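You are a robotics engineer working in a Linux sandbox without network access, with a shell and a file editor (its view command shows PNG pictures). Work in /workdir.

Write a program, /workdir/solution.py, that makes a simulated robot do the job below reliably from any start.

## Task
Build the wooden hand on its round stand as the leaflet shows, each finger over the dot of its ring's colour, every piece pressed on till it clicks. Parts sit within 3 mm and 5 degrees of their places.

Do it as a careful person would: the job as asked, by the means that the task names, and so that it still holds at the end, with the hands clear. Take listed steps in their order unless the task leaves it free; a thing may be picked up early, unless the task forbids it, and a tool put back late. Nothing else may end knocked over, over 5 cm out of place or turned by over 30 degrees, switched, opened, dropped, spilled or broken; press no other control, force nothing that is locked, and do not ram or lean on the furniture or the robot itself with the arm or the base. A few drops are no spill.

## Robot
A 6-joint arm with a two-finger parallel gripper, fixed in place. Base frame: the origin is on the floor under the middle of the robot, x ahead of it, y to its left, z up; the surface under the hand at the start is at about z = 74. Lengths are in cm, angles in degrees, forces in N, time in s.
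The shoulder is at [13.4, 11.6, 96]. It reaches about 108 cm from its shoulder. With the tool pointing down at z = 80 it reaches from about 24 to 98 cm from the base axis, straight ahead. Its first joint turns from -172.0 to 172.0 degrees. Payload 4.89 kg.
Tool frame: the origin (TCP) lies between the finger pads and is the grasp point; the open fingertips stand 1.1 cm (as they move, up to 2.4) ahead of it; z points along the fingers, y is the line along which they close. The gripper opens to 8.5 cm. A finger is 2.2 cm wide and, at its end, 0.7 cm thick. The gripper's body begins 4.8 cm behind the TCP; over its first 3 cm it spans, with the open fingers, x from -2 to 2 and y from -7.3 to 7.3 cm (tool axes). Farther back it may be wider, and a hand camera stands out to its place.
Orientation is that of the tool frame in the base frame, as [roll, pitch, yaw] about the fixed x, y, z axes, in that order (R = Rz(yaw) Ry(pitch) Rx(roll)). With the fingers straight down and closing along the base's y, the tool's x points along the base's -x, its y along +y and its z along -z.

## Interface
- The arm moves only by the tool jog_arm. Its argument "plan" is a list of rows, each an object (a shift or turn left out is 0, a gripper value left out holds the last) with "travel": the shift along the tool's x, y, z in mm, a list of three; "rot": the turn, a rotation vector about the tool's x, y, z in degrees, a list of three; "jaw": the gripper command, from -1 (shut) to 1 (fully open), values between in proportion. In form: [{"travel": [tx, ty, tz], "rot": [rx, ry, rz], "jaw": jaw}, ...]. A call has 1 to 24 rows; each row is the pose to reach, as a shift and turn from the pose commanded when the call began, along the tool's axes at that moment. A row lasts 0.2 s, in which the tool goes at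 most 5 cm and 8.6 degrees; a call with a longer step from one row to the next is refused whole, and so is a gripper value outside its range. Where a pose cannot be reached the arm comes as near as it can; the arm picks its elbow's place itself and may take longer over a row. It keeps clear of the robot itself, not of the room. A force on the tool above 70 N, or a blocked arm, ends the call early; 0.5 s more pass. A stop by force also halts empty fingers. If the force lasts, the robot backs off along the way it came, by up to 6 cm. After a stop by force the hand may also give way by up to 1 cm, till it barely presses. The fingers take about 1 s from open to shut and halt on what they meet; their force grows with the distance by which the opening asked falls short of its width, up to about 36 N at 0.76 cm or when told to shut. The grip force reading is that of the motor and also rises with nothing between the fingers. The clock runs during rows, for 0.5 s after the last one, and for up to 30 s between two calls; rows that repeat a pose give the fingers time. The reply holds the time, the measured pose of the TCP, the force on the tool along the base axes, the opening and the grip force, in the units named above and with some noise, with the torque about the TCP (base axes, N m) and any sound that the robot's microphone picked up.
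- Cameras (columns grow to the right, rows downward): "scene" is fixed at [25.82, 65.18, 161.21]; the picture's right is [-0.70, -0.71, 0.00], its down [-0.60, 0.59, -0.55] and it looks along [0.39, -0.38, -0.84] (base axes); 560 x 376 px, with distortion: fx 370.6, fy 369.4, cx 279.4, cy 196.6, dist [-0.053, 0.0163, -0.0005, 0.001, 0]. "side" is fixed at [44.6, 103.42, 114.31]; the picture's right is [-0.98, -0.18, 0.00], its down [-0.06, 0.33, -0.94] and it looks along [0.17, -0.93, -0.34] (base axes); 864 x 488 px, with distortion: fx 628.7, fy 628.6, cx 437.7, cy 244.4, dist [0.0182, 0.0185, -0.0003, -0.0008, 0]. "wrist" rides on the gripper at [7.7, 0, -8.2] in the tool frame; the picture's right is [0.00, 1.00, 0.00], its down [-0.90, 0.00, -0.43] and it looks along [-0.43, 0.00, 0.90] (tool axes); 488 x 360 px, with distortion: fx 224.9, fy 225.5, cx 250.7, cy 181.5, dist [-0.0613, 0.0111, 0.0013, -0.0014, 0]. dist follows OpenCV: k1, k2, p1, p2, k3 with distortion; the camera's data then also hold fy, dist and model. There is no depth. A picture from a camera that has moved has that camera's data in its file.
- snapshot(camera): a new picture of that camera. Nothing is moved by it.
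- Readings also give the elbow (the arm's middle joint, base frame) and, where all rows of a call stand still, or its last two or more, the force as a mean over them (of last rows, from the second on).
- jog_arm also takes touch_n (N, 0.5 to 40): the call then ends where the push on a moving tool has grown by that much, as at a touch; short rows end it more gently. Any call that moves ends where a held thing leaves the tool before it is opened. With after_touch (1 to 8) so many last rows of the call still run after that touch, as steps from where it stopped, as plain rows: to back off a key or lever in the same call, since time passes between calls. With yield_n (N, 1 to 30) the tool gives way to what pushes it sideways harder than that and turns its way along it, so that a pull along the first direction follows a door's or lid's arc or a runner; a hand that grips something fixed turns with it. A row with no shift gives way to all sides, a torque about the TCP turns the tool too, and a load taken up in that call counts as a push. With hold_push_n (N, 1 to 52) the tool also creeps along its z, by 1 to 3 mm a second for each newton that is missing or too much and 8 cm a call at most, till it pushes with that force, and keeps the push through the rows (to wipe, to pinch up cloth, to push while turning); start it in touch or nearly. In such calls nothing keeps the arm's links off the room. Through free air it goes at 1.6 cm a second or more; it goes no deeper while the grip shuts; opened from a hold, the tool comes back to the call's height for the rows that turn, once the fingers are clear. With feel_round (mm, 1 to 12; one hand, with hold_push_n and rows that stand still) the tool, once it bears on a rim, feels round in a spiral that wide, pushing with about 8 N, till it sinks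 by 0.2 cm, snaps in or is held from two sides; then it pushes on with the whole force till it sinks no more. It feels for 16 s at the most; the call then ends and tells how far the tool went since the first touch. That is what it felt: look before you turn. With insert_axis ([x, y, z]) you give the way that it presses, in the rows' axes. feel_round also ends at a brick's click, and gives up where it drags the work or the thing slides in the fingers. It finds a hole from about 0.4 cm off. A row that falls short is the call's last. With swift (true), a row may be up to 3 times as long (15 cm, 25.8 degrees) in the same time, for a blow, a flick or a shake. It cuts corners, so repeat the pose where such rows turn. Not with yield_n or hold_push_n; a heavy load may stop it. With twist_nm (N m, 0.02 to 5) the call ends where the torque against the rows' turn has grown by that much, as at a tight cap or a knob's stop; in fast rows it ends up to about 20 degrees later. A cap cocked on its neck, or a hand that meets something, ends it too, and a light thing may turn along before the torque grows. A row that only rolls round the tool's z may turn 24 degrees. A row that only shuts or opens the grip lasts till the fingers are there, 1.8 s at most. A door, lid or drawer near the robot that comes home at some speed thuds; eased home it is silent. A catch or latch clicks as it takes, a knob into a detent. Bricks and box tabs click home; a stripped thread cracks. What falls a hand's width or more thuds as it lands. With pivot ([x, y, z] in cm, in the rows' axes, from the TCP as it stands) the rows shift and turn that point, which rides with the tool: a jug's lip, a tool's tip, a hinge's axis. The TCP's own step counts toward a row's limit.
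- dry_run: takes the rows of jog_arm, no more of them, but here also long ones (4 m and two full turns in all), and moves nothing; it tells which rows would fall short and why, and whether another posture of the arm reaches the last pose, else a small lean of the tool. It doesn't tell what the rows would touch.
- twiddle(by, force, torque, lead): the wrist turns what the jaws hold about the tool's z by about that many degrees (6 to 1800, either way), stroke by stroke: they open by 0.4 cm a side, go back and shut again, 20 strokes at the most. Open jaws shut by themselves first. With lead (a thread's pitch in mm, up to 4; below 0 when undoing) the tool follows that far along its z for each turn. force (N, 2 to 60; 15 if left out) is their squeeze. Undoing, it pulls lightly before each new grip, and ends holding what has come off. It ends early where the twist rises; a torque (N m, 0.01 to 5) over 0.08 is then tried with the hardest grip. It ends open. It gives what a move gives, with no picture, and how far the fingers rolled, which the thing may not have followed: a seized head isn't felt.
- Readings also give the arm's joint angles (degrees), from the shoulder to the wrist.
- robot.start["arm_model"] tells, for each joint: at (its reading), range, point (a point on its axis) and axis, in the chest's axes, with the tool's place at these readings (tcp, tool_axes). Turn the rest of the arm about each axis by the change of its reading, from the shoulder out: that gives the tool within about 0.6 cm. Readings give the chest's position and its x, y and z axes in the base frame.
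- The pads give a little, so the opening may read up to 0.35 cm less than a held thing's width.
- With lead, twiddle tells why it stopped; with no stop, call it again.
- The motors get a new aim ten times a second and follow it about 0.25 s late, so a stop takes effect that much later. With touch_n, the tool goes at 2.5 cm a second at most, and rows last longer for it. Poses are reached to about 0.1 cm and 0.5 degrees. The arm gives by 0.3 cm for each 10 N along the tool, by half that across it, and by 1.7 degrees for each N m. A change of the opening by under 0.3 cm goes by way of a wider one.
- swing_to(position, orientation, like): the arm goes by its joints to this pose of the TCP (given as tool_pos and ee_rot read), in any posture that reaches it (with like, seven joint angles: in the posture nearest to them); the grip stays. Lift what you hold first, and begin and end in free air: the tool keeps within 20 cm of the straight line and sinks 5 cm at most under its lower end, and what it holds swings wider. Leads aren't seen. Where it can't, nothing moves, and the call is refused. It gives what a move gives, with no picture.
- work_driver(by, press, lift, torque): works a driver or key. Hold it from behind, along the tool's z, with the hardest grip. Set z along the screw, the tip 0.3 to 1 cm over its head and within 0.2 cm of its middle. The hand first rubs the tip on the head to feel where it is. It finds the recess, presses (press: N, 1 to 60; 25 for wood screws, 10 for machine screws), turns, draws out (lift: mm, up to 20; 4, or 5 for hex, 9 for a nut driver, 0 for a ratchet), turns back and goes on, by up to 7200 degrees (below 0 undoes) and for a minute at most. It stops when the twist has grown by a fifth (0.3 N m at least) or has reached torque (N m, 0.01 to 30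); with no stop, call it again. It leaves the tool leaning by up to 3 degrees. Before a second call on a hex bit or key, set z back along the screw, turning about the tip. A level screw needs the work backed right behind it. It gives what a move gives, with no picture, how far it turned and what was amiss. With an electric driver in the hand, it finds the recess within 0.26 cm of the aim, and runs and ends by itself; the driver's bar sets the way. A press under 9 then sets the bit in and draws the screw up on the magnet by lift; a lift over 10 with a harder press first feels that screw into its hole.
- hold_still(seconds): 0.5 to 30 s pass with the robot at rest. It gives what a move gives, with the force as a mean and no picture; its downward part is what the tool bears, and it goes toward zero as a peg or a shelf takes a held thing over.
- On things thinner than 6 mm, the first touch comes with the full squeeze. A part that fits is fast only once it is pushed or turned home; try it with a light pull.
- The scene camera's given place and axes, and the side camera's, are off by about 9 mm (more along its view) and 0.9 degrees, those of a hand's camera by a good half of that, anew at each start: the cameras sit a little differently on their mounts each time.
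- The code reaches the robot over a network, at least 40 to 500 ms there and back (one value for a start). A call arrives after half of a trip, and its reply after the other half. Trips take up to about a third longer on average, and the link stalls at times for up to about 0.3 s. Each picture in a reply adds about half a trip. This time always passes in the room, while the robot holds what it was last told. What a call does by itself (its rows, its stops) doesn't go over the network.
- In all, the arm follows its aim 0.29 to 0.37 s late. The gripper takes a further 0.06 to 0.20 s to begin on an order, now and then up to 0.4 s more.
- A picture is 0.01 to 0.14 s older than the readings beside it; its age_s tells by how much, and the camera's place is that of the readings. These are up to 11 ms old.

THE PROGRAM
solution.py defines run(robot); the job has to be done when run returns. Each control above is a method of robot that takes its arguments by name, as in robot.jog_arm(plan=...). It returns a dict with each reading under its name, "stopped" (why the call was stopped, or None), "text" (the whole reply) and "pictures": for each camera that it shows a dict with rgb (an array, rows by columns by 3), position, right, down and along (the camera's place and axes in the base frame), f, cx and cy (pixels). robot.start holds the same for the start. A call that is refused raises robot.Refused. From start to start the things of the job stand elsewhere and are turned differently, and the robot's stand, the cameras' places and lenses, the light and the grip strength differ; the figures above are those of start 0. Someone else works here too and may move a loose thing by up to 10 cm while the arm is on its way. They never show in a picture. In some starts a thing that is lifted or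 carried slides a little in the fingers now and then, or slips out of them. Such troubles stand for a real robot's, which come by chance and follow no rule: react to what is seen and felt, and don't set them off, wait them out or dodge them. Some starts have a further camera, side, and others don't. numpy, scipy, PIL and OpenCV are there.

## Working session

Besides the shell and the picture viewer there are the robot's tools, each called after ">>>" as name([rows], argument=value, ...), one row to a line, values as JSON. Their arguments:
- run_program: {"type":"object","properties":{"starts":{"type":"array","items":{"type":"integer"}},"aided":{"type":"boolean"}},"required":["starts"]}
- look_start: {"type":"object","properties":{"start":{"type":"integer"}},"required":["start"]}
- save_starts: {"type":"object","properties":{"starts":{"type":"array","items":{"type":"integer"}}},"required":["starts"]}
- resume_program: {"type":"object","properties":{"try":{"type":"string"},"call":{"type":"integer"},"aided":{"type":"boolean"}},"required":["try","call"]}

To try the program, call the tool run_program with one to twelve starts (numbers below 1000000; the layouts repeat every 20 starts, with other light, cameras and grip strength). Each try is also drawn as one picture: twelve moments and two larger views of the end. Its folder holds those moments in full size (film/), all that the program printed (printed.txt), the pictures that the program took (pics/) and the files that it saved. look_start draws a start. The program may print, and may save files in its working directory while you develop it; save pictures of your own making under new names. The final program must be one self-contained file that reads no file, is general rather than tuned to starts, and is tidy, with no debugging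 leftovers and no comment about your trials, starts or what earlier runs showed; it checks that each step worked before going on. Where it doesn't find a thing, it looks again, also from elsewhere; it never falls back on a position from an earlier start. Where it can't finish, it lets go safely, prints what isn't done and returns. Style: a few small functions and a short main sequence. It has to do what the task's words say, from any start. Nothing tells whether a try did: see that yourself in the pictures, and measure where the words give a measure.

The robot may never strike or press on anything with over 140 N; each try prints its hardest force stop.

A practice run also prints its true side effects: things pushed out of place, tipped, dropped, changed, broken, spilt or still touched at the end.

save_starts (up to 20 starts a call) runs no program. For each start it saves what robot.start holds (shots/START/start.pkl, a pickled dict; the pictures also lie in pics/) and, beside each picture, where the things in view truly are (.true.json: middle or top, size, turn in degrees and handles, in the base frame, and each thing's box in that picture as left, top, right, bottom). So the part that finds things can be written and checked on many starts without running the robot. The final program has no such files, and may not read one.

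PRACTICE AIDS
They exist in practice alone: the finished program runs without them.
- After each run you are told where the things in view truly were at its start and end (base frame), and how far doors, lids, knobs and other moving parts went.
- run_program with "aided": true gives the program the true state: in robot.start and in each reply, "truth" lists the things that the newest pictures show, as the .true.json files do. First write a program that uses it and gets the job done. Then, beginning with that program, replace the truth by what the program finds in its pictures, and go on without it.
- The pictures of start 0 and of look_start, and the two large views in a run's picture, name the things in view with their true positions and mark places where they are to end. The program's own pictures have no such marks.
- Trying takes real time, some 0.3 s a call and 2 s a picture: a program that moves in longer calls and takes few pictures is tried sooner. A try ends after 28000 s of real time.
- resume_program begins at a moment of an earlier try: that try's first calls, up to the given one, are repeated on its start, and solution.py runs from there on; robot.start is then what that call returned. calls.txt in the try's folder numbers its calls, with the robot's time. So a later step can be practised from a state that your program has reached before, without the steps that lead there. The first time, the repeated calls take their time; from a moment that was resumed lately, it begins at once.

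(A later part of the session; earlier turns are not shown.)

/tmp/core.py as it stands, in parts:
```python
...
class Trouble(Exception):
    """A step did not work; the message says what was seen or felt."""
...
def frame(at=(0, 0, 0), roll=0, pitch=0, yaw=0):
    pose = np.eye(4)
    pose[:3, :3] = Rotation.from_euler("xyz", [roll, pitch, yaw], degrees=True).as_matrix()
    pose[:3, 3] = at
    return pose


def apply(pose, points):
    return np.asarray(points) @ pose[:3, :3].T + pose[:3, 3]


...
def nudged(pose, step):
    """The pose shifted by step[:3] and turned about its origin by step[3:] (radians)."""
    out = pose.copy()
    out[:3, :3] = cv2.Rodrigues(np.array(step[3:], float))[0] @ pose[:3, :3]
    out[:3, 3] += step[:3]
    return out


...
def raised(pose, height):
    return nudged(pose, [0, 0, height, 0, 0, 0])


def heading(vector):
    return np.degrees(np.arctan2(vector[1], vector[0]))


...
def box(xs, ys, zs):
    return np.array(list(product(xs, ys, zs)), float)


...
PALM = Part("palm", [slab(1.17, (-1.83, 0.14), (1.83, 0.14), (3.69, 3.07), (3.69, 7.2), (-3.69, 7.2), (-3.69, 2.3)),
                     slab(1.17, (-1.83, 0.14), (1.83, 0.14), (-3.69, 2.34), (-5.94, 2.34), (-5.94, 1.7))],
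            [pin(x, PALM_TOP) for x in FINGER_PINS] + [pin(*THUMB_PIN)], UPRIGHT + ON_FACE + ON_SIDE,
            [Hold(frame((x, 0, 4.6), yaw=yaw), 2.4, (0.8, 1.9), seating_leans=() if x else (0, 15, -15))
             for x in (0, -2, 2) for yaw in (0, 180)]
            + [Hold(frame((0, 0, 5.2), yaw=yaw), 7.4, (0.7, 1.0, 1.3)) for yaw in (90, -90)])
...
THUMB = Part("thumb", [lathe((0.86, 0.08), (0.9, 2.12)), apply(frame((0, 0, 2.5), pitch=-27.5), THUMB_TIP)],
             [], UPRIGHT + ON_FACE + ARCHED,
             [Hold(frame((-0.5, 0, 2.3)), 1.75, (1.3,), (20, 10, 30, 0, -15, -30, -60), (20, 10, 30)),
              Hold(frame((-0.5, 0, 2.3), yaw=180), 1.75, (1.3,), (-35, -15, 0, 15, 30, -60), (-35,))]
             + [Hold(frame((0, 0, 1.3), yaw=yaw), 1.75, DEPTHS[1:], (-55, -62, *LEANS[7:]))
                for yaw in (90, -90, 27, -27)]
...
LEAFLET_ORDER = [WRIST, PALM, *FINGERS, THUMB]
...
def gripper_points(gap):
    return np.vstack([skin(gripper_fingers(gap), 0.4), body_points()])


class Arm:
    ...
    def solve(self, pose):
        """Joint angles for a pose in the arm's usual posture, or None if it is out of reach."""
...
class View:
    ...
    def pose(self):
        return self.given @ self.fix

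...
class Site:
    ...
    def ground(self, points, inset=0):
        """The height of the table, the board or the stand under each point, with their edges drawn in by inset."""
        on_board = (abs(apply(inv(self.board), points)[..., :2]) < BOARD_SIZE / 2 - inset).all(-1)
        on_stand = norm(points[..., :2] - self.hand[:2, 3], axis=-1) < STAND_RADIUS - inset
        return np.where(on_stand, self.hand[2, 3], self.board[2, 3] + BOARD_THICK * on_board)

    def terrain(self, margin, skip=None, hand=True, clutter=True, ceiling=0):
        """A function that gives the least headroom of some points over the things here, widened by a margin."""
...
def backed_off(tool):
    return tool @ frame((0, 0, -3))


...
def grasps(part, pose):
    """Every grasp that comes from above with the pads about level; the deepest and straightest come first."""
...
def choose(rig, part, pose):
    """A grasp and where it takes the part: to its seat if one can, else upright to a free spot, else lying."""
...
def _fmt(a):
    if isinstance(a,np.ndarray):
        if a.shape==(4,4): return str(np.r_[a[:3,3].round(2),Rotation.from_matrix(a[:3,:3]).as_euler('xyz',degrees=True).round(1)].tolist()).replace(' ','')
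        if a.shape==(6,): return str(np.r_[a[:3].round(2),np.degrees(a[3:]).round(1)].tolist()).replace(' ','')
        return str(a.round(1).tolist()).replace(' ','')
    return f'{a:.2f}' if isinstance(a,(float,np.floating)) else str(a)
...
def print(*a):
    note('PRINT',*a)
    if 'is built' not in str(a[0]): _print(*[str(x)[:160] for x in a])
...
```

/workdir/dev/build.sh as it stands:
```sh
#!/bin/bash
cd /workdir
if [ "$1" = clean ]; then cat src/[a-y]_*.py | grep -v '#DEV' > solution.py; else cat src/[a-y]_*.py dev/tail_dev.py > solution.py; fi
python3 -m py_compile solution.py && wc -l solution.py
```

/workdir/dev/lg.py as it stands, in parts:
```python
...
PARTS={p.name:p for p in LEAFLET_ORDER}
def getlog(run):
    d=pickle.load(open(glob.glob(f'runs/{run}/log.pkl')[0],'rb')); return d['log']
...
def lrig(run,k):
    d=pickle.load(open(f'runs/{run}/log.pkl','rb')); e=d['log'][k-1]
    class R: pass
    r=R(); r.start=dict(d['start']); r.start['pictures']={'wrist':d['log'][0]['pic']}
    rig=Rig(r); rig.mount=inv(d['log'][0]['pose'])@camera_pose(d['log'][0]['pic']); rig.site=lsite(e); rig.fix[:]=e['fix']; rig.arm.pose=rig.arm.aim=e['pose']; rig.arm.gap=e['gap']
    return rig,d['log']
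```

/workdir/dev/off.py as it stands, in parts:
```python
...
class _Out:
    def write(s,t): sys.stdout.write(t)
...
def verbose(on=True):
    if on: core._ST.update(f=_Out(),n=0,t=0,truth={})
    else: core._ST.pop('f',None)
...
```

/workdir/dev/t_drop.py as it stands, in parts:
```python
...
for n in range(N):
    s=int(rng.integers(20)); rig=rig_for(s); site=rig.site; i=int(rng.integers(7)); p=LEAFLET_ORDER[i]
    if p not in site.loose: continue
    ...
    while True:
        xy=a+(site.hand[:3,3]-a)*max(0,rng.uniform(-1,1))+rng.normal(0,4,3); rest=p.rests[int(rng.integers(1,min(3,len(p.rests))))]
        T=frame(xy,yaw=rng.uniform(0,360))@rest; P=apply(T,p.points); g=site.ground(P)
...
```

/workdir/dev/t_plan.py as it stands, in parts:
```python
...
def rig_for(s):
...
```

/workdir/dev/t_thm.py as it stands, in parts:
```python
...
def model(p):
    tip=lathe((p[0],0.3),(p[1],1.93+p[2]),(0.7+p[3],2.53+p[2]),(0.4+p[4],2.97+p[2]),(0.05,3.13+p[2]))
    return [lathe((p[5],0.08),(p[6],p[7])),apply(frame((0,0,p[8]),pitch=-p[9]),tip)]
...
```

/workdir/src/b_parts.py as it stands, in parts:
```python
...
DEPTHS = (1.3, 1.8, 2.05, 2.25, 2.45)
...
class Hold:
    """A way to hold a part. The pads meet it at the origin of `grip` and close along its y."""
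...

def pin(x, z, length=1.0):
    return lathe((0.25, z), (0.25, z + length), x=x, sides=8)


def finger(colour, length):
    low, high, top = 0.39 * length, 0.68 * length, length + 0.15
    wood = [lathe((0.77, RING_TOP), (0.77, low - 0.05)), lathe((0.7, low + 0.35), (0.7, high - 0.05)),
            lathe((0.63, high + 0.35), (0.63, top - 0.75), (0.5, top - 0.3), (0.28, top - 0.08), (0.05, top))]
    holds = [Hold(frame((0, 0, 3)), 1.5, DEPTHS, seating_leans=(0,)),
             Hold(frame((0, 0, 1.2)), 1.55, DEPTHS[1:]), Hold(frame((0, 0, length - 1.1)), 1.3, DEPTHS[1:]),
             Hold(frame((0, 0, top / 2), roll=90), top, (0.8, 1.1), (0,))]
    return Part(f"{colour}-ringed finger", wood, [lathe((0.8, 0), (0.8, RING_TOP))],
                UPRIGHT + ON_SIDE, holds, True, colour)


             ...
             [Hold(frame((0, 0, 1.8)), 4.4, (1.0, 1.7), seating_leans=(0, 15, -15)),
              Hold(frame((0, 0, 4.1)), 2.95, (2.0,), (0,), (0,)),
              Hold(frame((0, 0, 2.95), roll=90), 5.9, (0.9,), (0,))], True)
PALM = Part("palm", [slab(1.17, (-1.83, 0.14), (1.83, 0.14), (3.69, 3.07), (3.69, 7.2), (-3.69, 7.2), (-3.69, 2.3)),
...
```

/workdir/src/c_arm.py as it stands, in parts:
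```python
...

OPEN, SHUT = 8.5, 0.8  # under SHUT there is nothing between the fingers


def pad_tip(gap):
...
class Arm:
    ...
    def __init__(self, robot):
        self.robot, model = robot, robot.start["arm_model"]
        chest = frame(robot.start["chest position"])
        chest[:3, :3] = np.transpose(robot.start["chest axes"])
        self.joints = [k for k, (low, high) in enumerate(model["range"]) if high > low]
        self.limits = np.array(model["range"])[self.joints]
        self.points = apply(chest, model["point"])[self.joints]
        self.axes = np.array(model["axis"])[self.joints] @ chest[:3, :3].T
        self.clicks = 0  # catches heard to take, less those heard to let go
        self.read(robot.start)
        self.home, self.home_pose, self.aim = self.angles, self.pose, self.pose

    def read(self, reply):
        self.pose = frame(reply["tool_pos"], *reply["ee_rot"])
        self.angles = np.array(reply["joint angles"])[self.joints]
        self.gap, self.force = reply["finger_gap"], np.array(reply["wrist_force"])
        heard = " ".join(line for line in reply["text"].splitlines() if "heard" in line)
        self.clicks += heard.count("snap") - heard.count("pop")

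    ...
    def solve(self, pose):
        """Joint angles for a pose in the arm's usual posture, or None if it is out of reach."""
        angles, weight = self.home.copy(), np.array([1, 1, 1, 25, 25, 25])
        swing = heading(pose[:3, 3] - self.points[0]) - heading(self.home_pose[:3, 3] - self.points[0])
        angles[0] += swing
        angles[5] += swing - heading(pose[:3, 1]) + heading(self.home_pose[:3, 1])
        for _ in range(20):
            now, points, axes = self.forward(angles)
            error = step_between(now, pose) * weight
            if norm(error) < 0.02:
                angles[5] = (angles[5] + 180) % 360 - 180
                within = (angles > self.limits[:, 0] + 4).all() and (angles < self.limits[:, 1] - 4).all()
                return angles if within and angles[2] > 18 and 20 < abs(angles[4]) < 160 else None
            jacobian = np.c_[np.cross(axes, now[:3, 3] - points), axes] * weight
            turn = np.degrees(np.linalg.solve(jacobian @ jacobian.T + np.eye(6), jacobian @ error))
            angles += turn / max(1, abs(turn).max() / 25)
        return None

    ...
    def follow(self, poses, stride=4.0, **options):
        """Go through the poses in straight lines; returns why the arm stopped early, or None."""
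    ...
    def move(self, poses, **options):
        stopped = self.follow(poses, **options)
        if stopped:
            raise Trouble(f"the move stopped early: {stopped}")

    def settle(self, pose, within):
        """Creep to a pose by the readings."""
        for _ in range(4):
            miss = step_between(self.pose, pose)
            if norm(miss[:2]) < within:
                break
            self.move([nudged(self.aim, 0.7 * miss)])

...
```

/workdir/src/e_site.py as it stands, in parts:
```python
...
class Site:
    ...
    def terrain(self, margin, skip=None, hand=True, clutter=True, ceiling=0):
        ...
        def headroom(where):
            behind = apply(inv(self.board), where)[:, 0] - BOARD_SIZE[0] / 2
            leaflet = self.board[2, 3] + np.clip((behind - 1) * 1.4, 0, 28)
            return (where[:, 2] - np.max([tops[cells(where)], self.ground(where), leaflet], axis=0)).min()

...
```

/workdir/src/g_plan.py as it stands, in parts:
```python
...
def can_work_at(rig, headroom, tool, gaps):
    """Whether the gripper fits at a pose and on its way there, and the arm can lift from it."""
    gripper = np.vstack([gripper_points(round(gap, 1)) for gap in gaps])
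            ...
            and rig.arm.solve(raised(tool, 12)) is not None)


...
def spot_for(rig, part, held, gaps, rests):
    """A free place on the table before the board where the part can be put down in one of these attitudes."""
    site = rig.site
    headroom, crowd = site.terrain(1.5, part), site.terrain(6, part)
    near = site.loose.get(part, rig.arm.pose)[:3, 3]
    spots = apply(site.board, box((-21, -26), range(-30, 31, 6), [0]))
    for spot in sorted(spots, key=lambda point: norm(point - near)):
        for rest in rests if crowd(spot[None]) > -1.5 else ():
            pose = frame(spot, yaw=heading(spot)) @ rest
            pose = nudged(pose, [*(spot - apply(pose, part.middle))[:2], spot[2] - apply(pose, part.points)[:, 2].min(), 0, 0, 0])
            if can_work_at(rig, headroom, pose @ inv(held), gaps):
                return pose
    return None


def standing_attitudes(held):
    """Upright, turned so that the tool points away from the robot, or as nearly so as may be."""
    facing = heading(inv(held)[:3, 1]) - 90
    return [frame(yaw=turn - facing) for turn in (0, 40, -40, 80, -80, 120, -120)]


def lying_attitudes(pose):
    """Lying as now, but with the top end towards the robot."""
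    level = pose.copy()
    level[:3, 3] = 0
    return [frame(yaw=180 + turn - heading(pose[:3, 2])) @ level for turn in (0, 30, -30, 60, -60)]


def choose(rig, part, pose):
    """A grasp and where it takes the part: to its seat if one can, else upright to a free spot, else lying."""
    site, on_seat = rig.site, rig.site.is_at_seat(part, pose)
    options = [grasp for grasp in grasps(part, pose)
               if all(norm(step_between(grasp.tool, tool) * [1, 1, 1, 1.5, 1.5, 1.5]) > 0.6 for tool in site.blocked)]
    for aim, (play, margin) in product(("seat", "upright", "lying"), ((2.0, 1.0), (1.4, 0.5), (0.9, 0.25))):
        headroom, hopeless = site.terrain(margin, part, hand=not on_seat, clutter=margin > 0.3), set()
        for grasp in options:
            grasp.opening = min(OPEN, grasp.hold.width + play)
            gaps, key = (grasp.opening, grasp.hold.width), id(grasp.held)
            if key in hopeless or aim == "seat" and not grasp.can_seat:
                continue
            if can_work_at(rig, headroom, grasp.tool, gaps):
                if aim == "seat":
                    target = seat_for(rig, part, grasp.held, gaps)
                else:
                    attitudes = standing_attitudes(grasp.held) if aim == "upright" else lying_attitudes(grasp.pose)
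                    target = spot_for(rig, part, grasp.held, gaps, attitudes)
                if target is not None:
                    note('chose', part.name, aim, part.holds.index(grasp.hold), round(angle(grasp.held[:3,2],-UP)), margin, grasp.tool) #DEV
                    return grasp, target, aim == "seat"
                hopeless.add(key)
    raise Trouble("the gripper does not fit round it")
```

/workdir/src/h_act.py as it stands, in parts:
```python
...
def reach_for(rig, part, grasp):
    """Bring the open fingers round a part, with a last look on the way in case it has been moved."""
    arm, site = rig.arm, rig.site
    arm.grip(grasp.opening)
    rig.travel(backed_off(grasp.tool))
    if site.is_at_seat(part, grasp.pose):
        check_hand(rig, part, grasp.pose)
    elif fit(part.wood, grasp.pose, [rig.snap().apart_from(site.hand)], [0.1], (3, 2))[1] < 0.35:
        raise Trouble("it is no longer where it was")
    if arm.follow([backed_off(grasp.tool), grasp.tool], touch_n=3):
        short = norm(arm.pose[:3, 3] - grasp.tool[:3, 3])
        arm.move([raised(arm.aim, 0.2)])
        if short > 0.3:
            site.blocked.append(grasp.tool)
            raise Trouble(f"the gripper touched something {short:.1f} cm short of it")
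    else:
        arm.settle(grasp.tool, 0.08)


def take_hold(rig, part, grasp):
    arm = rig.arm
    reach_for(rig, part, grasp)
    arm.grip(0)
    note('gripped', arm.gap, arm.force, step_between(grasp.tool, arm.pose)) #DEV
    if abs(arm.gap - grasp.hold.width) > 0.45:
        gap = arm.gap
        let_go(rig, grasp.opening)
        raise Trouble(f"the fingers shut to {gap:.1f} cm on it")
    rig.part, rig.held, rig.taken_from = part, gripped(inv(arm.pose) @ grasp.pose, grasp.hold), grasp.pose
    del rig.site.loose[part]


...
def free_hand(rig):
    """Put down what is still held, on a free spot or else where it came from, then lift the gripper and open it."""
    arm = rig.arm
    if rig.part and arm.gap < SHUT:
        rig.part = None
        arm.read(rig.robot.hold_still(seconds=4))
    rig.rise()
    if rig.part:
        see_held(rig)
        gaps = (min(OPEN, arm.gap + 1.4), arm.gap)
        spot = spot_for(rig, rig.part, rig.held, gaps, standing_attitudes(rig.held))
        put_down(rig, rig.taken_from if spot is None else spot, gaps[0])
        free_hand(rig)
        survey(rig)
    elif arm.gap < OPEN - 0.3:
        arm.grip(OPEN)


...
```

View /workdir/v/a.png

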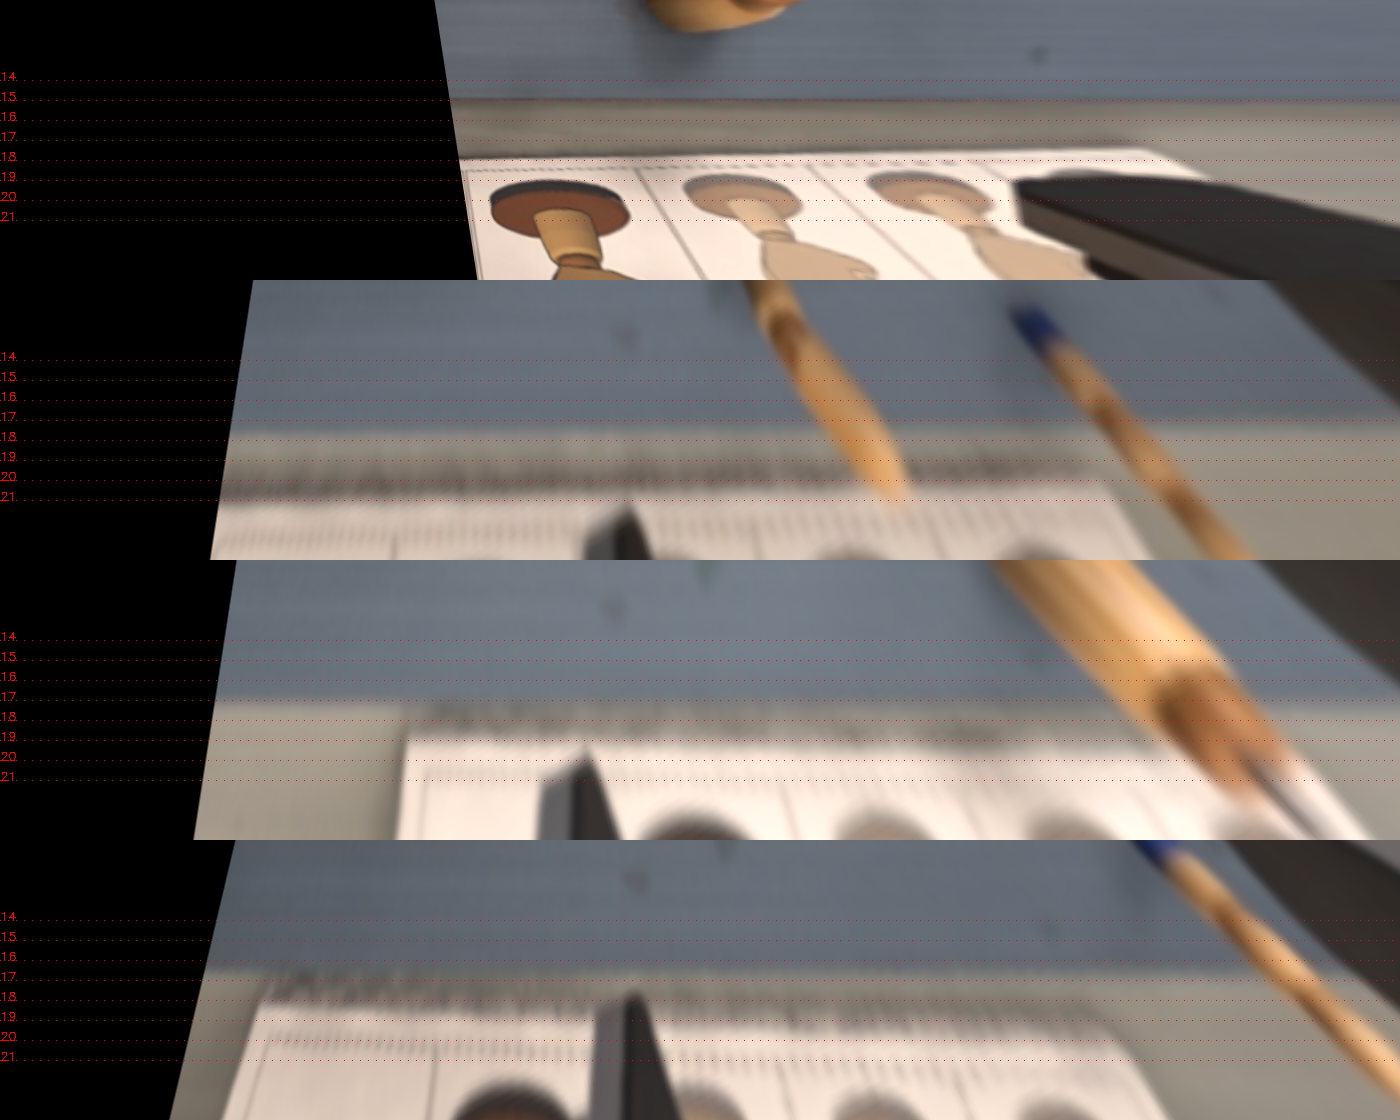

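```bash
cd /workdir; python3 - <<'EOF'
import re
def sub(f,a,b):
    s=open(f).read(); assert s.count(a)==1,(f,a,s.count(a)); open(f,'w').write(s.replace(a,b))
sub('src/c_arm.py','''                within = (angles > self.limits[:, 0] + 4).all() and (angles < self.limits[:, 1] - 4).all()
                return angles if within and angles[2] > 18 and 20 < abs(angles[4]) < 160 else None
''','''                return angles if (angles > self.least).all() and (angles < self.most).all() else None
''')
sub('src/c_arm.py','''        self.limits = np.array(model["range"])[self.joints]
''','''        ranges = np.array(model["range"])[self.joints] + [4, -4]
        self.least, self.most = np.clip(ranges.T, *np.transpose(POSTURE))
''')
sub('src/c_arm.py','''OPEN, SHUT = 8.5, 0.8  # under SHUT there is nothing between the fingers
''','''OPEN, SHUT = 8.5, 0.8  # under SHUT there is nothing between the fingers
POSTURE = [(-180, 180), (-25, 180), (18, 156), (-180, 250), (20, 160), (-180, 180)]  # clear of the robot's own body
''')
sub('src/h_act.py','''    if arm.follow([backed_off(grasp.tool), grasp.tool], touch_n=3):
        short = norm(arm.pose[:3, 3] - grasp.tool[:3, 3])
        arm.move([raised(arm.aim, 0.2)])
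        if short > 0.3:
            site.blocked.append(grasp.tool)
            raise Trouble(f"the gripper touched something {short:.1f} cm short of it")
    else:
        arm.settle(grasp.tool, 0.08)
''','''    touched = arm.follow([backed_off(grasp.tool), grasp.tool], touch_n=3)
    short = norm(arm.pose[:3, 3] - grasp.tool[:3, 3])
    if touched:
        arm.move([raised(arm.aim, 0.2)])
    if short > (0.3 if touched else 0.5):
        site.blocked.append(grasp.tool)
        raise Trouble(f"the gripper stopped {short:.1f} cm short of it")
    if not touched:
        arm.settle(grasp.tool, 0.08)
''')
sub('src/h_act.py','''        gap = arm.gap
        let_go''','''        gap = arm.gap
        rig.site.blocked.append(grasp.tool)
        let_go''')
sub('src/e_site.py','np.clip((behind - 1) * 1.4, 0, 28)','np.clip((behind - 2.5 + min(margin, 2)) * 1.4, 0, 28)')
sub('src/b_parts.py','''             Hold(frame((0, 0, 1.2)), 1.55, DEPTHS[1:]), Hold(frame((0, 0, length - 1.1)), 1.3, DEPTHS[1:]),
             Hold(frame((0, 0, top / 2), roll=90), top, (0.8, 1.1), (0,))]
''','''             Hold(frame((0, 0, 1.2)), 1.55, DEPTHS[1:]), Hold(frame((0, 0, length - 1.1)), 1.3, DEPTHS[1:])]
    holds += [Hold(frame((x, 0, top / 2), roll=roll), top, (0.8, 1.1), (0,)) for x in (0, 0.5, -0.5) for roll in (90, -90)]
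''')
sub('src/b_parts.py','''              Hold(frame((0, 0, 4.1)), 2.95, (2.0,), (0,), (0,)),
              Hold(frame((0, 0, 2.95), roll=90), 5.9, (0.9,), (0,))], True)''','''              Hold(frame((0, 0, 4.1)), 2.95, (2.0,), (0,), (0,))]
             + [Hold(frame((0, 0, 2.95), roll=roll), 5.9, (0.9,), (0,)) for roll in (90, -90)], True)''')
EOF
cat dev/t_plan.py; python3 - <<'EOF'
import sys; sys.path.insert(0,'/workdir/dev')
from lg import *
verbose()
L=getlog('026_start102'); rig,_=lrig('026_start102',len(L)-2); print(rig.arm.least,rig.arm.most)
p=PARTS['red-ringed finger']; t=time.time(); print(apply(inv(rig.site.board),apply(rig.site.loose[p],p.middle)))
g,T,f=choose(rig,p,rig.site.loose[p]); print(time.time()-t)
EOF
```

```text
from off import *
import json
class R: pass
def rig_for(s):
    r=R(); r.start=pickle.load(open(f'shots/{s}/start.pkl','rb')); rig=Rig(r); tr={}
    for f in glob.glob(f'shots/{s}/pics/*.true.json'):
        for t in json.load(open(f))['things']: tr[t['name']]=t
    S=np.array(tr['black-ringed finger']['centre'][:2])+(3.5,-15)
    site=rig.site=Site(frame((S[0]+5,S[1],74))); site.hand[:2,3]=S; site.pins=dict(zip(('red','black','green','blue'),FINGER_PINS))
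    for n,p in NAMES.items():
        if n in tr and tr[n]['tilt']<20: site.loose[p]=true_pose(tr[n])
    return rig
if __name__=='__main__':
  for s in range(20):
    rig=rig_for(s); site=rig.site; out=f'{s}:'; t=time.time()
    for p in LEAFLET_ORDER:
        if p in site.loose:
            try:
                g,T,final=choose(rig,p,site.loose[p]); out+=f" {p.name[:3]}:{'S' if final else 'MOVE'} h{p.holds.index(g.hold)} t{angle(g.held[:3,2],-UP):.0f} d{(g.held@g.hold.grip)[2,3]:.1f} o{g.opening-g.hold.width:.1f} |"
            except Trouble as e: out+=f' {p.name[:3]}:FAIL |'
            del site.loose[p]
        site.built.append(p)
    print(out.replace(' h0 t0','').replace(' o2.0',''),round(time.time()-t))
[-166.  -25.   18.  -62.   20. -171.] [166. 108. 156. 250. 160. 171.]
[15.99677771 11.20411189  0.68493503]Traceback (most recent call last):
  File "<stdin>", line 6, in <module>
  File "/tmp/core.py", line 961, in choose
    raise Trouble("the gripper does not fit round it")
core.Trouble: the gripper does not fit round it
```

```bash
cd /workdir; python3 - <<'EOF'
import sys; sys.path.insert(0,'/workdir/dev')
from lg import *
L=getlog('026_start102'); rig,_=lrig('026_start102',len(L)-2); site=rig.site
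p=PARTS['red-ringed finger']; print(site.board[:3,3],site.loose[p][:3,3])
hr=site.terrain(0.25,p,clutter=False)
for g in grasps(p,site.loose[p]):
    k=p.holds.index(g.hold)
    if k<3 or g.tool[2,2]>-.95 or abs(g.tool[2,1])>.1: continue
    P=np.vstack([gripper_points(round(x,1)) for x in (g.hold.width+.9,g.hold.width)]); W=apply(g.tool,P)
    h=np.array([hr(w[None]) for w in W[W[:,2]<90][::1]]); w=W[W[:,2]<90][h.argmin()]
    print(k,g.tool[:3,2].round(2),round(g.held[2,3],1),'min',h.min().round(2),apply(inv(site.board),w).round(1),rig.arm.solve(g.tool) is not None, rig.arm.solve(raised(g.tool,12)) is not None)
EOF
```

```text
[70.125      36.75       74.04780355] [86.20644405 43.84428325 74.73305218]
3 [-0.26 -0.01 -0.97] 0.8 min -2.1 [23.8  6.4  7.1] False False
3 [ 0. -0. -1.] 0.8 min -0.99 [14.8 14.6 -0.2] False False
3 [ 0.26  0.01 -0.97] 0.8 min -0.88 [15.  14.6 -0.1] True True
3 [-0.26 -0.01 -0.97] 1.1 min -1.91 [23.9  6.4  7.4] False False
3 [ 0. -0. -1.] 1.1 min -0.69 [14.8 14.6  0.1] False False
3 [ 0.26  0.01 -0.97] 1.1 min -0.69 [14.9 15.   0.1] True True
4 [ 0.26  0.01 -0.97] 0.8 min -0.88 [15.  14.6 -0.1] True True
4 [ 0. -0. -1.] 0.8 min -5.14 [27.1  8.4  8.6] False False
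4 [-0.26 -0.01 -0.97] 0.8 min -10.6 [28.7  8.4  5.5] False False
4 [ 0.26  0.01 -0.97] 1.1 min -0.69 [14.9 15.   0.1] True True
4 [ 0. -0. -1.] 1.1 min -4.84 [27.1  8.4  8.9] False False
4 [-0.26 -0.01 -0.97] 1.1 min -10.42 [28.8  8.4  5.8] False False
5 [-0.26 -0.01 -0.97] 0.8 min -2.9 [24.3  6.4  7. ] False False
5 [ 0. -0. -1.] 0.8 min -0.82 [17.7  6.4 -0.2] False False
5 [ 0.26  0.01 -0.97] 0.8 min -0.61 [17.9  6.4  0.3] True True
5 [-0.26 -0.01 -0.97] 1.1 min -2.72 [24.4  6.4  7.3] False False
5 [ 0. -0. -1.] 1.1 min -0.52 [17.7  6.4  0.1] False False
5 [ 0.26  0.01 -0.97] 1.1 min -0.22 [17.8  6.4  0.5] True True
6 [ 0.26  0.01 -0.97] 0.8 min -1.38 [14.6 14.6 -0.6] True True
6 [ 0. -0. -1.] 0.8 min -4.44 [26.6  8.4  8.6] False False
6 [-0.26 -0.01 -0.97] 0.8 min -9.79 [28.2  8.4  5.6] False False
6 [ 0.26  0.01 -0.97] 1.1 min -1.09 [14.5 14.6 -0.3] True True
6 [ 0. -0. -1.] 1.1 min -4.14 [26.6  8.4  8.9] False False
6 [-0.26 -0.01 -0.97] 1.1 min -9.61 [28.3  8.4  5.9] False False
7 [-0.26 -0.01 -0.97] 0.8 min -1.29 [23.3  6.4  7.2] False False
7 [ 0. -0. -1.] 0.8 min -0.99 [14.3 14.6 -0.2] False False
7 [ 0.26  0.01 -0.97] 0.8 min -1.38 [14.6 14.6 -0.6] True True
7 [-0.26 -0.01 -0.97] 1.1 min -1.11 [23.4  6.4  7.5] False False
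7 [ 0. -0. -1.] 1.1 min -0.69 [14.3 14.6  0.1] False False
7 [ 0.26  0.01 -0.97] 1.1 min -1.09 [14.5 14.6 -0.3] True True
8 [ 0.26  0.01 -0.97] 0.8 min -0.61 [17.9  6.4  0.3] True True
8 [ 0. -0. -1.] 0.8 min -5.84 [27.6  8.4  8.6] False False
8 [-0.26 -0.01 -0.97] 0.8 min -11.4 [29.2  8.4  5.3] False False
8 [ 0.26  0.01 -0.97] 1.1 min -0.22 [17.8  6.4  0.5] True True
8 [ 0. -0. -1.] 1.1 min -5.54 [27.6  8.4  8.9] False False
8 [-0.26 -0.01 -0.97] 1.1 min -11.22 [29.3  8.4  5.6] False False
```

```bash
cd /workdir; python3 - <<'EOF'
def sub(f,a,b):
    s=open(f).read(); assert s.count(a)==1,(f,a,s.count(a)); open(f,'w').write(s.replace(a,b))
sub('src/b_parts.py','''    holds += [Hold(frame((x, 0, top / 2), roll=roll), top, (0.8, 1.1), (0,)) for x in (0, 0.5, -0.5) for roll in (90, -90)]
''','''    holds += [Hold(frame((x, 0, top / 2), roll=roll), top, (0.8, 1.1, 1.35), (0,))
              for x in (0, 0.3, -0.3, 0.6, -0.6) for roll in (90, -90)]
''')
EOF
python3 - <<'EOF'
import sys; sys.path.insert(0,'/workdir/dev')
from lg import *
verbose()
L=getlog('026_start102'); rig,_=lrig('026_start102',len(L)-2)
p=PARTS['red-ringed finger']; t=time.time()
print(len(grasps(p,rig.site.loose[p])),time.time()-t)
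g,T,f=choose(rig,p,rig.site.loose[p]); print(time.time()-t)
EOF
(python3 dev/t_plan.py > /tmp/plan.txt 2>&1 &) ; timeout 560 python3 dev/t_drop.py 11 30; cat /tmp/plan.txt | cut -c1-200
```

```text
2349 0.3160285949707031
[0 p0 t0] chose red-ringed finger lying 5 90 0.25 [86.08,47.22,76.11,-180.0,15.0,-178.8]
17.603559017181396
0 thumb X rel hand [23.  5. -2.] r 90.0 board x 18.0 axis -74 near 16.8 t 3
13 thumb LUUU rel hand [13. 29. -1.] r 97.0 board x 8.0 axis -11 near 24.4 t 14
[(('finger', 'LUS'), 3), (('finger', 'US'), 14), (('palm', 'US'), 4), (('thumb', 'LUUS'), 1), (('thumb', 'LUUU'), 1), (('thumb', 'US'), 1), (('thumb', 'UUS'), 1), (('thumb', 'X'), 1), (('wrist', 'LUS'), 1), (('wrist', 'US'), 3)] 287
0: wri:S d1.0 | pal:S d0.8 | bla:S d1.3 | gre:S d1.3 | red:S d1.3 | blu:S d1.3 | thu:S h0 t20 d1.3 | 3
1: wri:S h0 t15 d1.0 | pal:S h1 t0 d0.8 | bla:S d1.3 | gre:S d1.3 | red:S d1.3 | blu:S d1.3 o1.4 | thu:MOVE h1 t15 d1.3 | 4
2: wri:S d1.0 | pal:S d0.8 | bla:S d1.3 | gre:S d1.3 | red:S d1.3 | blu:S d1.3 | thu:S h0 t20 d1.3 | 3
3: wri:S d1.0 | pal:S d0.8 | bla:S d1.3 | gre:S d1.3 | red:S d1.3 | blu:S d1.3 | thu:S h0 t20 d1.3 | 3
4: wri:S d1.0 | pal:S d0.8 | bla:S d1.3 | gre:S d1.3 | red:S d1.3 | blu:S d1.3 | 2
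5: wri:S d1.0 | pal:S h1 t0 d1.9 | bla:S d1.3 | gre:S d1.3 | red:S d1.3 | blu:S d1.3 | thu:MOVE d1.3 | 3
6: wri:S d1.0 | pal:S d0.8 | bla:S d1.3 | gre:S d1.3 | red:S d1.3 | blu:S d1.3 | thu:S h1 t35 d1.3 o1.4 | 3
7: wri:S d1.0 | pal:S d0.8 | bla:S d1.3 | gre:S d1.3 | red:S d1.3 | blu:S d1.3 | thu:S h0 t20 d1.3 | 3
8: wri:S d1.0 | pal:S d0.8 | bla:S d1.3 | gre:S d1.3 | red:S d1.3 | blu:S d1.3 | thu:MOVE h0 t10 d1.3 | 6
9: wri:S d1.0 | pal:S d0.8 | bla:S d1.3 | gre:S d1.3 | red:S d1.3 | blu:S d1.3 | thu:S h0 t20 d1.3 | 3
10: wri:S d1.0 | pal:S h1 t15 d0.8 | bla:S d1.3 | gre:S d1.3 | red:S d1.3 | blu:S d1.3 | thu:MOVE h1 t0 d1.3 | 3
11: wri:S d1.0 | pal:S d0.8 | bla:S d1.3 | gre:S d1.3 | red:S d1.3 | blu:S d1.3 | thu:MOVE d1.3 | 3
12: wri:S d1.0 | pal:S d0.8 | bla:S d1.3 | gre:S d1.3 | red:S d1.3 | blu:S d1.3 | thu:MOVE d1.3 | 4
13: wri:S d1.0 | pal:S d0.8 | bla:S d1.3 | gre:S d1.3 | red:S d1.3 | blu:S d1.3 | thu:MOVE h0 t20 d1.3 | 3
14: wri:S d1.0 | pal:S d0.8 | bla:S d1.3 | gre:S d1.3 | red:S d1.3 | blu:MOVE h0 t15 d1.3 | thu:S h0 t20 d1.3 | 4
15: wri:S d1.0 | pal:S d0.8 | bla:S d1.3 | gre:S d1.3 | red:S d1.3 | blu:S d1.3 | thu:S h0 t20 d1.3 | 3
16: wri:S d1.0 | pal:S d0.8 | bla:S d1.3 | gre:S d1.3 | red:S d1.3 | blu:S d1.3 | thu:MOVE h0 t10 d1.3 | 3
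17: wri:S d1.0 | pal:S d0.8 | bla:S d1.3 | gre:S d1.3 | red:S d1.3 | blu:S d1.3 | thu:MOVE h2 t55 d2.0 | 3
18: wri:S d1.0 | pal:S h1 t0 d0.8 | bla:S d1.3 | gre:S d1.3 | red:S d1.3 | blu:S d1.3 | thu:MOVE d1.3 | 3
19: wri:S d1.0 | pal:S d0.8 | bla:S d1.3 | gre:S d1.3 | red:S d1.3 | blu:S d1.3 | thu:S h0 t20 d1.3 | 3
```

```bash
cd /workdir; cat > dev/t_chain.py <<'EOF'
from t_plan import *
verbose()
rig=rig_for(13); site=rig.site; p=THUMB
for q in LEAFLET_ORDER[:6]: site.built.append(q); site.loose.pop(q,None)
print(site.hand[:3,3])
for rest in p.rests[1:3]:
  for yaw in range(0,360,30):
    T=frame(site.hand[:3,3]+[13,29,0],yaw=yaw)@rest
    if abs(heading(T[:3,2])+11)>16: continue
    P=apply(T,p.points); T=raised(T,(site.ground(P)-P[:,2]).max())
    for step in range(5):
        site.loose[p]=T
        try: g,T,final=choose(rig,p,T)
        except Trouble: print('X'); break
        print('   ->',core._fmt(T))
        if final: break
EOF
python3 dev/t_chain.py
```

```text
[65.  36.5 76.6]
[0 p0 t0] chose thumb lying 2 135 1.00 [77.57,65.5,77.43,180.0,-45.0,0.0]
   -> [48.45,63.08,74.9,90.0,0.0,21.0]
[0 p0 t0] chose thumb upright 2 55 1.00 [49.38,60.66,76.74,180.0,35.0,-69.0]
   -> [49.31,60.77,73.92,0.0,0.0,41.0]
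[0 p0 t0] chose thumb seat 0 20 1.00 [48.6,60.15,77.44,180.0,20.0,-139.0]
   -> [-5.1,0.0,7.0,0.0,0.0,0.0]
[0 p0 t0] chose thumb lying 3 135 1.00 [77.57,65.5,77.43,-180.0,-45.0,-0.0]
   -> [47.68,62.79,74.9,-90.0,0.0,-159.0]
[0 p0 t0] chose thumb upright 3 55 1.00 [48.61,60.37,76.74,-180.0,35.0,-69.0]
   -> [48.69,60.23,73.92,0.0,0.0,-139.0]
[0 p0 t0] chose thumb upright 1 15 1.00 [49.32,60.78,77.48,-180.0,-15.0,-139.0]
   -> [48.74,60.18,73.92,0.0,0.0,-129.0]
[0 p0 t0] chose thumb upright 1 15 1.00 [49.27,60.83,77.48,-180.0,-15.0,-129.0]
   -> [48.74,60.18,73.92,0.0,0.0,-129.0]
[0 p0 t0] chose thumb upright 1 15 1.00 [49.27,60.83,77.48,-180.0,-15.0,-129.0]
   -> [48.74,60.18,73.92,0.0,0.0,-129.0]
```

```bash
cd /workdir; python3 - <<'EOF'
def sub(f,a,b):
    s=open(f).read(); assert s.count(a)==1,(f,a,s.count(a)); open(f,'w').write(s.replace(a,b))
sub('src/g_plan.py','''def standing_attitudes(held):
    """Upright, turned so that the tool points away from the robot, or as nearly so as may be."""
    facing = heading(inv(held)[:3, 1]) - 90
    return [frame(yaw=turn - facing) for turn in (0, 40, -40, 80, -80, 120, -120)]
''','''def standing_attitudes(part, held):
    """Upright with the tool pointing away from the robot, or nearly; a thumb bent that way could not be taken well."""
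    facing = heading(inv(held)[:3, 1]) - 90
    attitudes = [frame(yaw=turn - facing) for turn in (0, 40, -40, 80, -80, 120, -120)]
    return [attitude for attitude in attitudes if part is not THUMB or attitude[0, 0] > -0.7]
''')
sub('src/g_plan.py','standing_attitudes(grasp.held)','standing_attitudes(part, grasp.held)')
sub('src/h_act.py','standing_attitudes(rig.held)','standing_attitudes(rig.part, rig.held)')
EOF
python3 dev/t_chain.py; sed -e 's/i=int(rng.integers(7))/i=6/' -e 's/rest=p.rests\[int(rng.integers(1,min(3,len(p.rests))))\]/rest=p.rests[int(rng.integers(0,len(p.rests)))]/' dev/t_drop.py > dev/t_drop6.py; (timeout 550 python3 dev/t_drop6.py 5 45 > /tmp/d6.txt 2>&1 &); timeout 560 python3 dev/t_drop.py 12 45; cat /tmp/d6.txt
```

```text
[65.  36.5 76.6]
[0 p0 t0] chose thumb lying 2 135 1.00 [77.57,65.5,77.43,180.0,-45.0,0.0]
   -> [48.45,63.08,74.9,90.0,0.0,21.0]
[0 p0 t0] chose thumb upright 2 55 1.00 [49.38,60.66,76.74,180.0,35.0,-69.0]
   -> [49.31,60.77,73.92,0.0,0.0,41.0]
[0 p0 t0] chose thumb seat 0 20 1.00 [48.6,60.15,77.44,180.0,20.0,-139.0]
   -> [-5.1,0.0,7.0,0.0,0.0,0.0]
[0 p0 t0] chose thumb lying 3 135 1.00 [77.57,65.5,77.43,-180.0,-45.0,-0.0]
   -> [47.68,62.79,74.9,-90.0,0.0,-159.0]
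[0 p0 t0] chose thumb upright 3 55 1.00 [48.61,60.37,76.74,-180.0,35.0,-69.0]
   -> [44.38,60.67,73.92,0.0,0.0,24.0]
[0 p0 t0] chose thumb seat 0 20 1.00 [43.52,60.28,77.44,-180.0,20.0,-156.0]
   -> [-5.1,0.0,7.0,0.0,0.0,0.0]
14 palm X rel hand [27.  1. -1.] r 83.0 board x 22.0 axis -22 near 17.8 t 2
9 palm LLLL rel hand [ -5. -22.  -1.] r 47.0 board x -10.0 axis 16 near 2.2 t 53
0 thumb X rel hand [3. 2. 1.] r 71.0 board x -2.0 axis 103 near 0.3 t 4
Still running in the background as job /tmp/bash_jobs.1000/aabc99283fee (pid 7361).
```

```bash
sleep 20; cat /tmp/d6.txt; cat /tmp/bash_jobs.1000/aabc99283fee/stdout | tail -5
```

```text
0 thumb X rel hand [23. -7. -2.] r 86.0 board x 18.0 axis -78 near 16.5 t 2
10 thumb X rel hand [ 9.  6. -1.] r 82.0 board x 4.0 axis 13 near 2.4 t 5
14 thumb X rel hand [-2.  3.  1.] r 59.0 board x -7.0 axis 27 near 0.3 t 2
[(('thumb', 'LUS'), 13), (('thumb', 'LUUS'), 2), (('thumb', 'S'), 2), (('thumb', 'US'), 24), (('thumb', 'X'), 3)] 387
0 thumb X rel hand [3. 2. 1.] r 71.0 board x -2.0 axis 103 near 0.3 t 4
0 thumb X rel hand [23. -7. -2.] r 86.0 board x 18.0 axis -78 near 16.5 t 2
10 thumb X rel hand [ 9.  6. -1.] r 82.0 board x 4.0 axis 13 near 2.4 t 5
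14 thumb X rel hand [-2.  3.  1.] r 59.0 board x -7.0 axis 27 near 0.3 t 2
[(('thumb', 'LUS'), 13), (('thumb', 'LUUS'), 2), (('thumb', 'S'), 2), (('thumb', 'US'), 24), (('thumb', 'X'), 3)] 387
```

```bash
cd /workdir; cat > dev/t_chain.py <<'EOF'
from t_plan import *
verbose()
rig=rig_for(9); site=rig.site; p=PALM
for q in LEAFLET_ORDER[:1]: site.built.append(q); site.loose.pop(q,None)
print(site.hand[:3,3],{q.name[:3]:T[:2,3].round().tolist() for q,T in site.loose.items()})
for rest in p.rests[1:3]:
  for yaw in range(0,360,30):
    T=frame(site.hand[:3,3]+[-5,-22,0],yaw=yaw)@rest
    if abs(heading(T[:3,2])-16)>16: continue
    T=nudged(T,[*(site.hand[:3,3]+[-5,-22,0]-apply(T,p.middle))[:2],0,0,0,0])
    P=apply(T,p.points); T=raised(T,(site.ground(P)-P[:,2]).max())
    for step in range(4):
        site.loose[p]=T
        try: g,T,final=choose(rig,p,T)
        except Trouble: print('X'); break
        print('   ->',core._fmt(T))
        if final: break
EOF
python3 dev/t_chain.py
```

```text
[55.  36.5 76.6] {'pal': [50.0, 12.0], 'thu': [66.0, 38.0], 'bla': [52.0, 52.0], 'gre': [52.0, 22.0], 'red': [58.0, 16.0], 'blu': [70.0, 51.0]}
[0 p0 t0] chose palm lying 6 105 1.00 [51.06,15.82,76.94,180.0,-15.0,30.0]
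   -> [42.39,12.94,75.17,90.0,0.0,-72.2]
[0 p0 t0] chose palm lying 6 90 1.00 [37.44,11.36,75.87,180.0,0.0,-162.2]
   -> [42.39,12.94,75.17,90.0,-0.0,-72.2]
[0 p0 t0] chose palm lying 6 90 1.00 [37.44,11.36,75.87,180.0,0.0,-162.2]
   -> [42.39,12.94,75.17,90.0,0.0,-72.2]
[0 p0 t0] chose palm lying 6 90 1.00 [37.44,11.36,75.87,-180.0,0.0,-162.2]
   -> [42.39,12.94,75.17,90.0,-0.0,-72.2]
[0 p0 t0] chose palm lying 7 105 1.00 [51.67,14.76,76.94,-180.0,-15.0,30.0]
   -> [42.02,14.11,75.17,-90.0,0.0,107.8]
[0 p0 t0] chose palm lying 7 90 1.00 [37.07,12.52,75.87,-180.0,0.0,-162.2]
   -> [42.02,14.11,75.17,-90.0,0.0,107.8]
[0 p0 t0] chose palm lying 7 90 1.00 [37.07,12.52,75.87,-180.0,0.0,-162.2]
   -> [42.02,14.11,75.17,-90.0,0.0,107.8]
[0 p0 t0] chose palm lying 7 90 1.00 [37.07,12.52,75.87,-180.0,-0.0,-162.2]
   -> [42.02,14.11,75.17,-90.0,0.0,107.8]
```

```bash
cd /workdir; python3 - <<'EOF'
def sub(f,a,b):
    s=open(f).read(); assert s.count(a)==1,(f,a,s.count(a)); open(f,'w').write(s.replace(a,b))
sub('src/g_plan.py','''    spots = apply(site.board, box((-21, -26), range(-30, 31, 6), [0]))
    for spot in sorted(spots, key=lambda point: norm(point - near)):
        for rest in rests if crowd(spot[None]) > -1.5 else ():
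            pose = frame(spot, yaw=heading(spot)) @ rest
            pose = nudged(pose, [*(spot - apply(pose, part.middle))[:2], spot[2] - apply(pose, part.points)[:, 2].min(), 0, 0, 0])
            if can_work_at(rig, headroom, pose @ inv(held), gaps):
                return pose
    return None
''','''    spots = [spot for spot in apply(site.board, box((-21, -26), range(-30, 31, 6), [0])) if crowd(spot[None]) > -1.5]
    for spot, rest in product(sorted(spots, key=lambda point: norm(point - near)), rests):
        if rest[2, 2] < 0.9 and norm(spot[:2]) < 55:
            continue  # too near the robot for the leaning grasp that will stand it up
        pose = resting(part, frame(yaw=heading(spot)) @ rest, spot)
        if can_work_at(rig, headroom, pose @ inv(held), gaps):
            return pose
    return None
''')
sub('src/b_parts.py','''def pin(x, z, length=1.0):''','''def resting(part, attitude, spot):
    """The pose of a part that rests in this attitude with its middle over a spot."""
    foot = [*apply(attitude, part.middle)[:2], apply(attitude, part.points)[:, 2].min()]
    return frame(np.subtract(spot, foot)) @ attitude


def pin(x, z, length=1.0):''')
sub('src/g_plan.py','''    level = pose.copy()
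    level[:3, 3] = 0
    return [frame(yaw=180 + turn - heading(pose[:3, 2])) @ level for turn in (0, 30, -30, 60, -60)]
''','''    return [frame(yaw=180 + turn - heading(pose[:3, 2])) @ pose for turn in (0, 30, -30, 60, -60)]
''')
EOF
python3 dev/t_chain.py; dev/build.sh
```

```text
[55.  36.5 76.6] {'pal': [50.0, 12.0], 'thu': [66.0, 38.0], 'bla': [52.0, 52.0], 'gre': [52.0, 22.0], 'red': [58.0, 16.0], 'blu': [70.0, 51.0]}
[0 p0 t0] chose palm lying 6 105 1.00 [51.06,15.82,76.94,180.0,-15.0,30.0]
   -> [41.73,44.56,75.17,90.0,0.0,-42.5]
[0 p0 t0] chose palm upright 6 60 1.00 [37.87,40.37,76.04,180.0,30.0,-132.5]
   -> [39.61,42.47,73.86,0.0,0.0,-2.5]
[0 p0 t0] chose palm seat 0 0 1.00 [39.61,42.47,79.26,-180.0,0.0,177.5]
   -> [0.0,0.0,4.7,0.0,0.0,0.0]
[0 p0 t0] chose palm lying 7 105 1.00 [51.67,14.76,76.94,-180.0,-15.0,30.0]
   -> [40.82,45.39,75.17,-90.0,0.0,137.5]
[0 p0 t0] chose palm upright 7 60 1.00 [36.97,41.2,76.04,-180.0,30.0,-132.5]
   -> [38.39,42.53,73.86,0.0,0.0,177.5]
[0 p0 t0] chose palm seat 0 0 1.00 [38.39,42.53,79.26,180.0,0.0,-2.5]
   -> [0.0,0.0,4.7,0.0,0.0,0.0]
1235 solution.py
```

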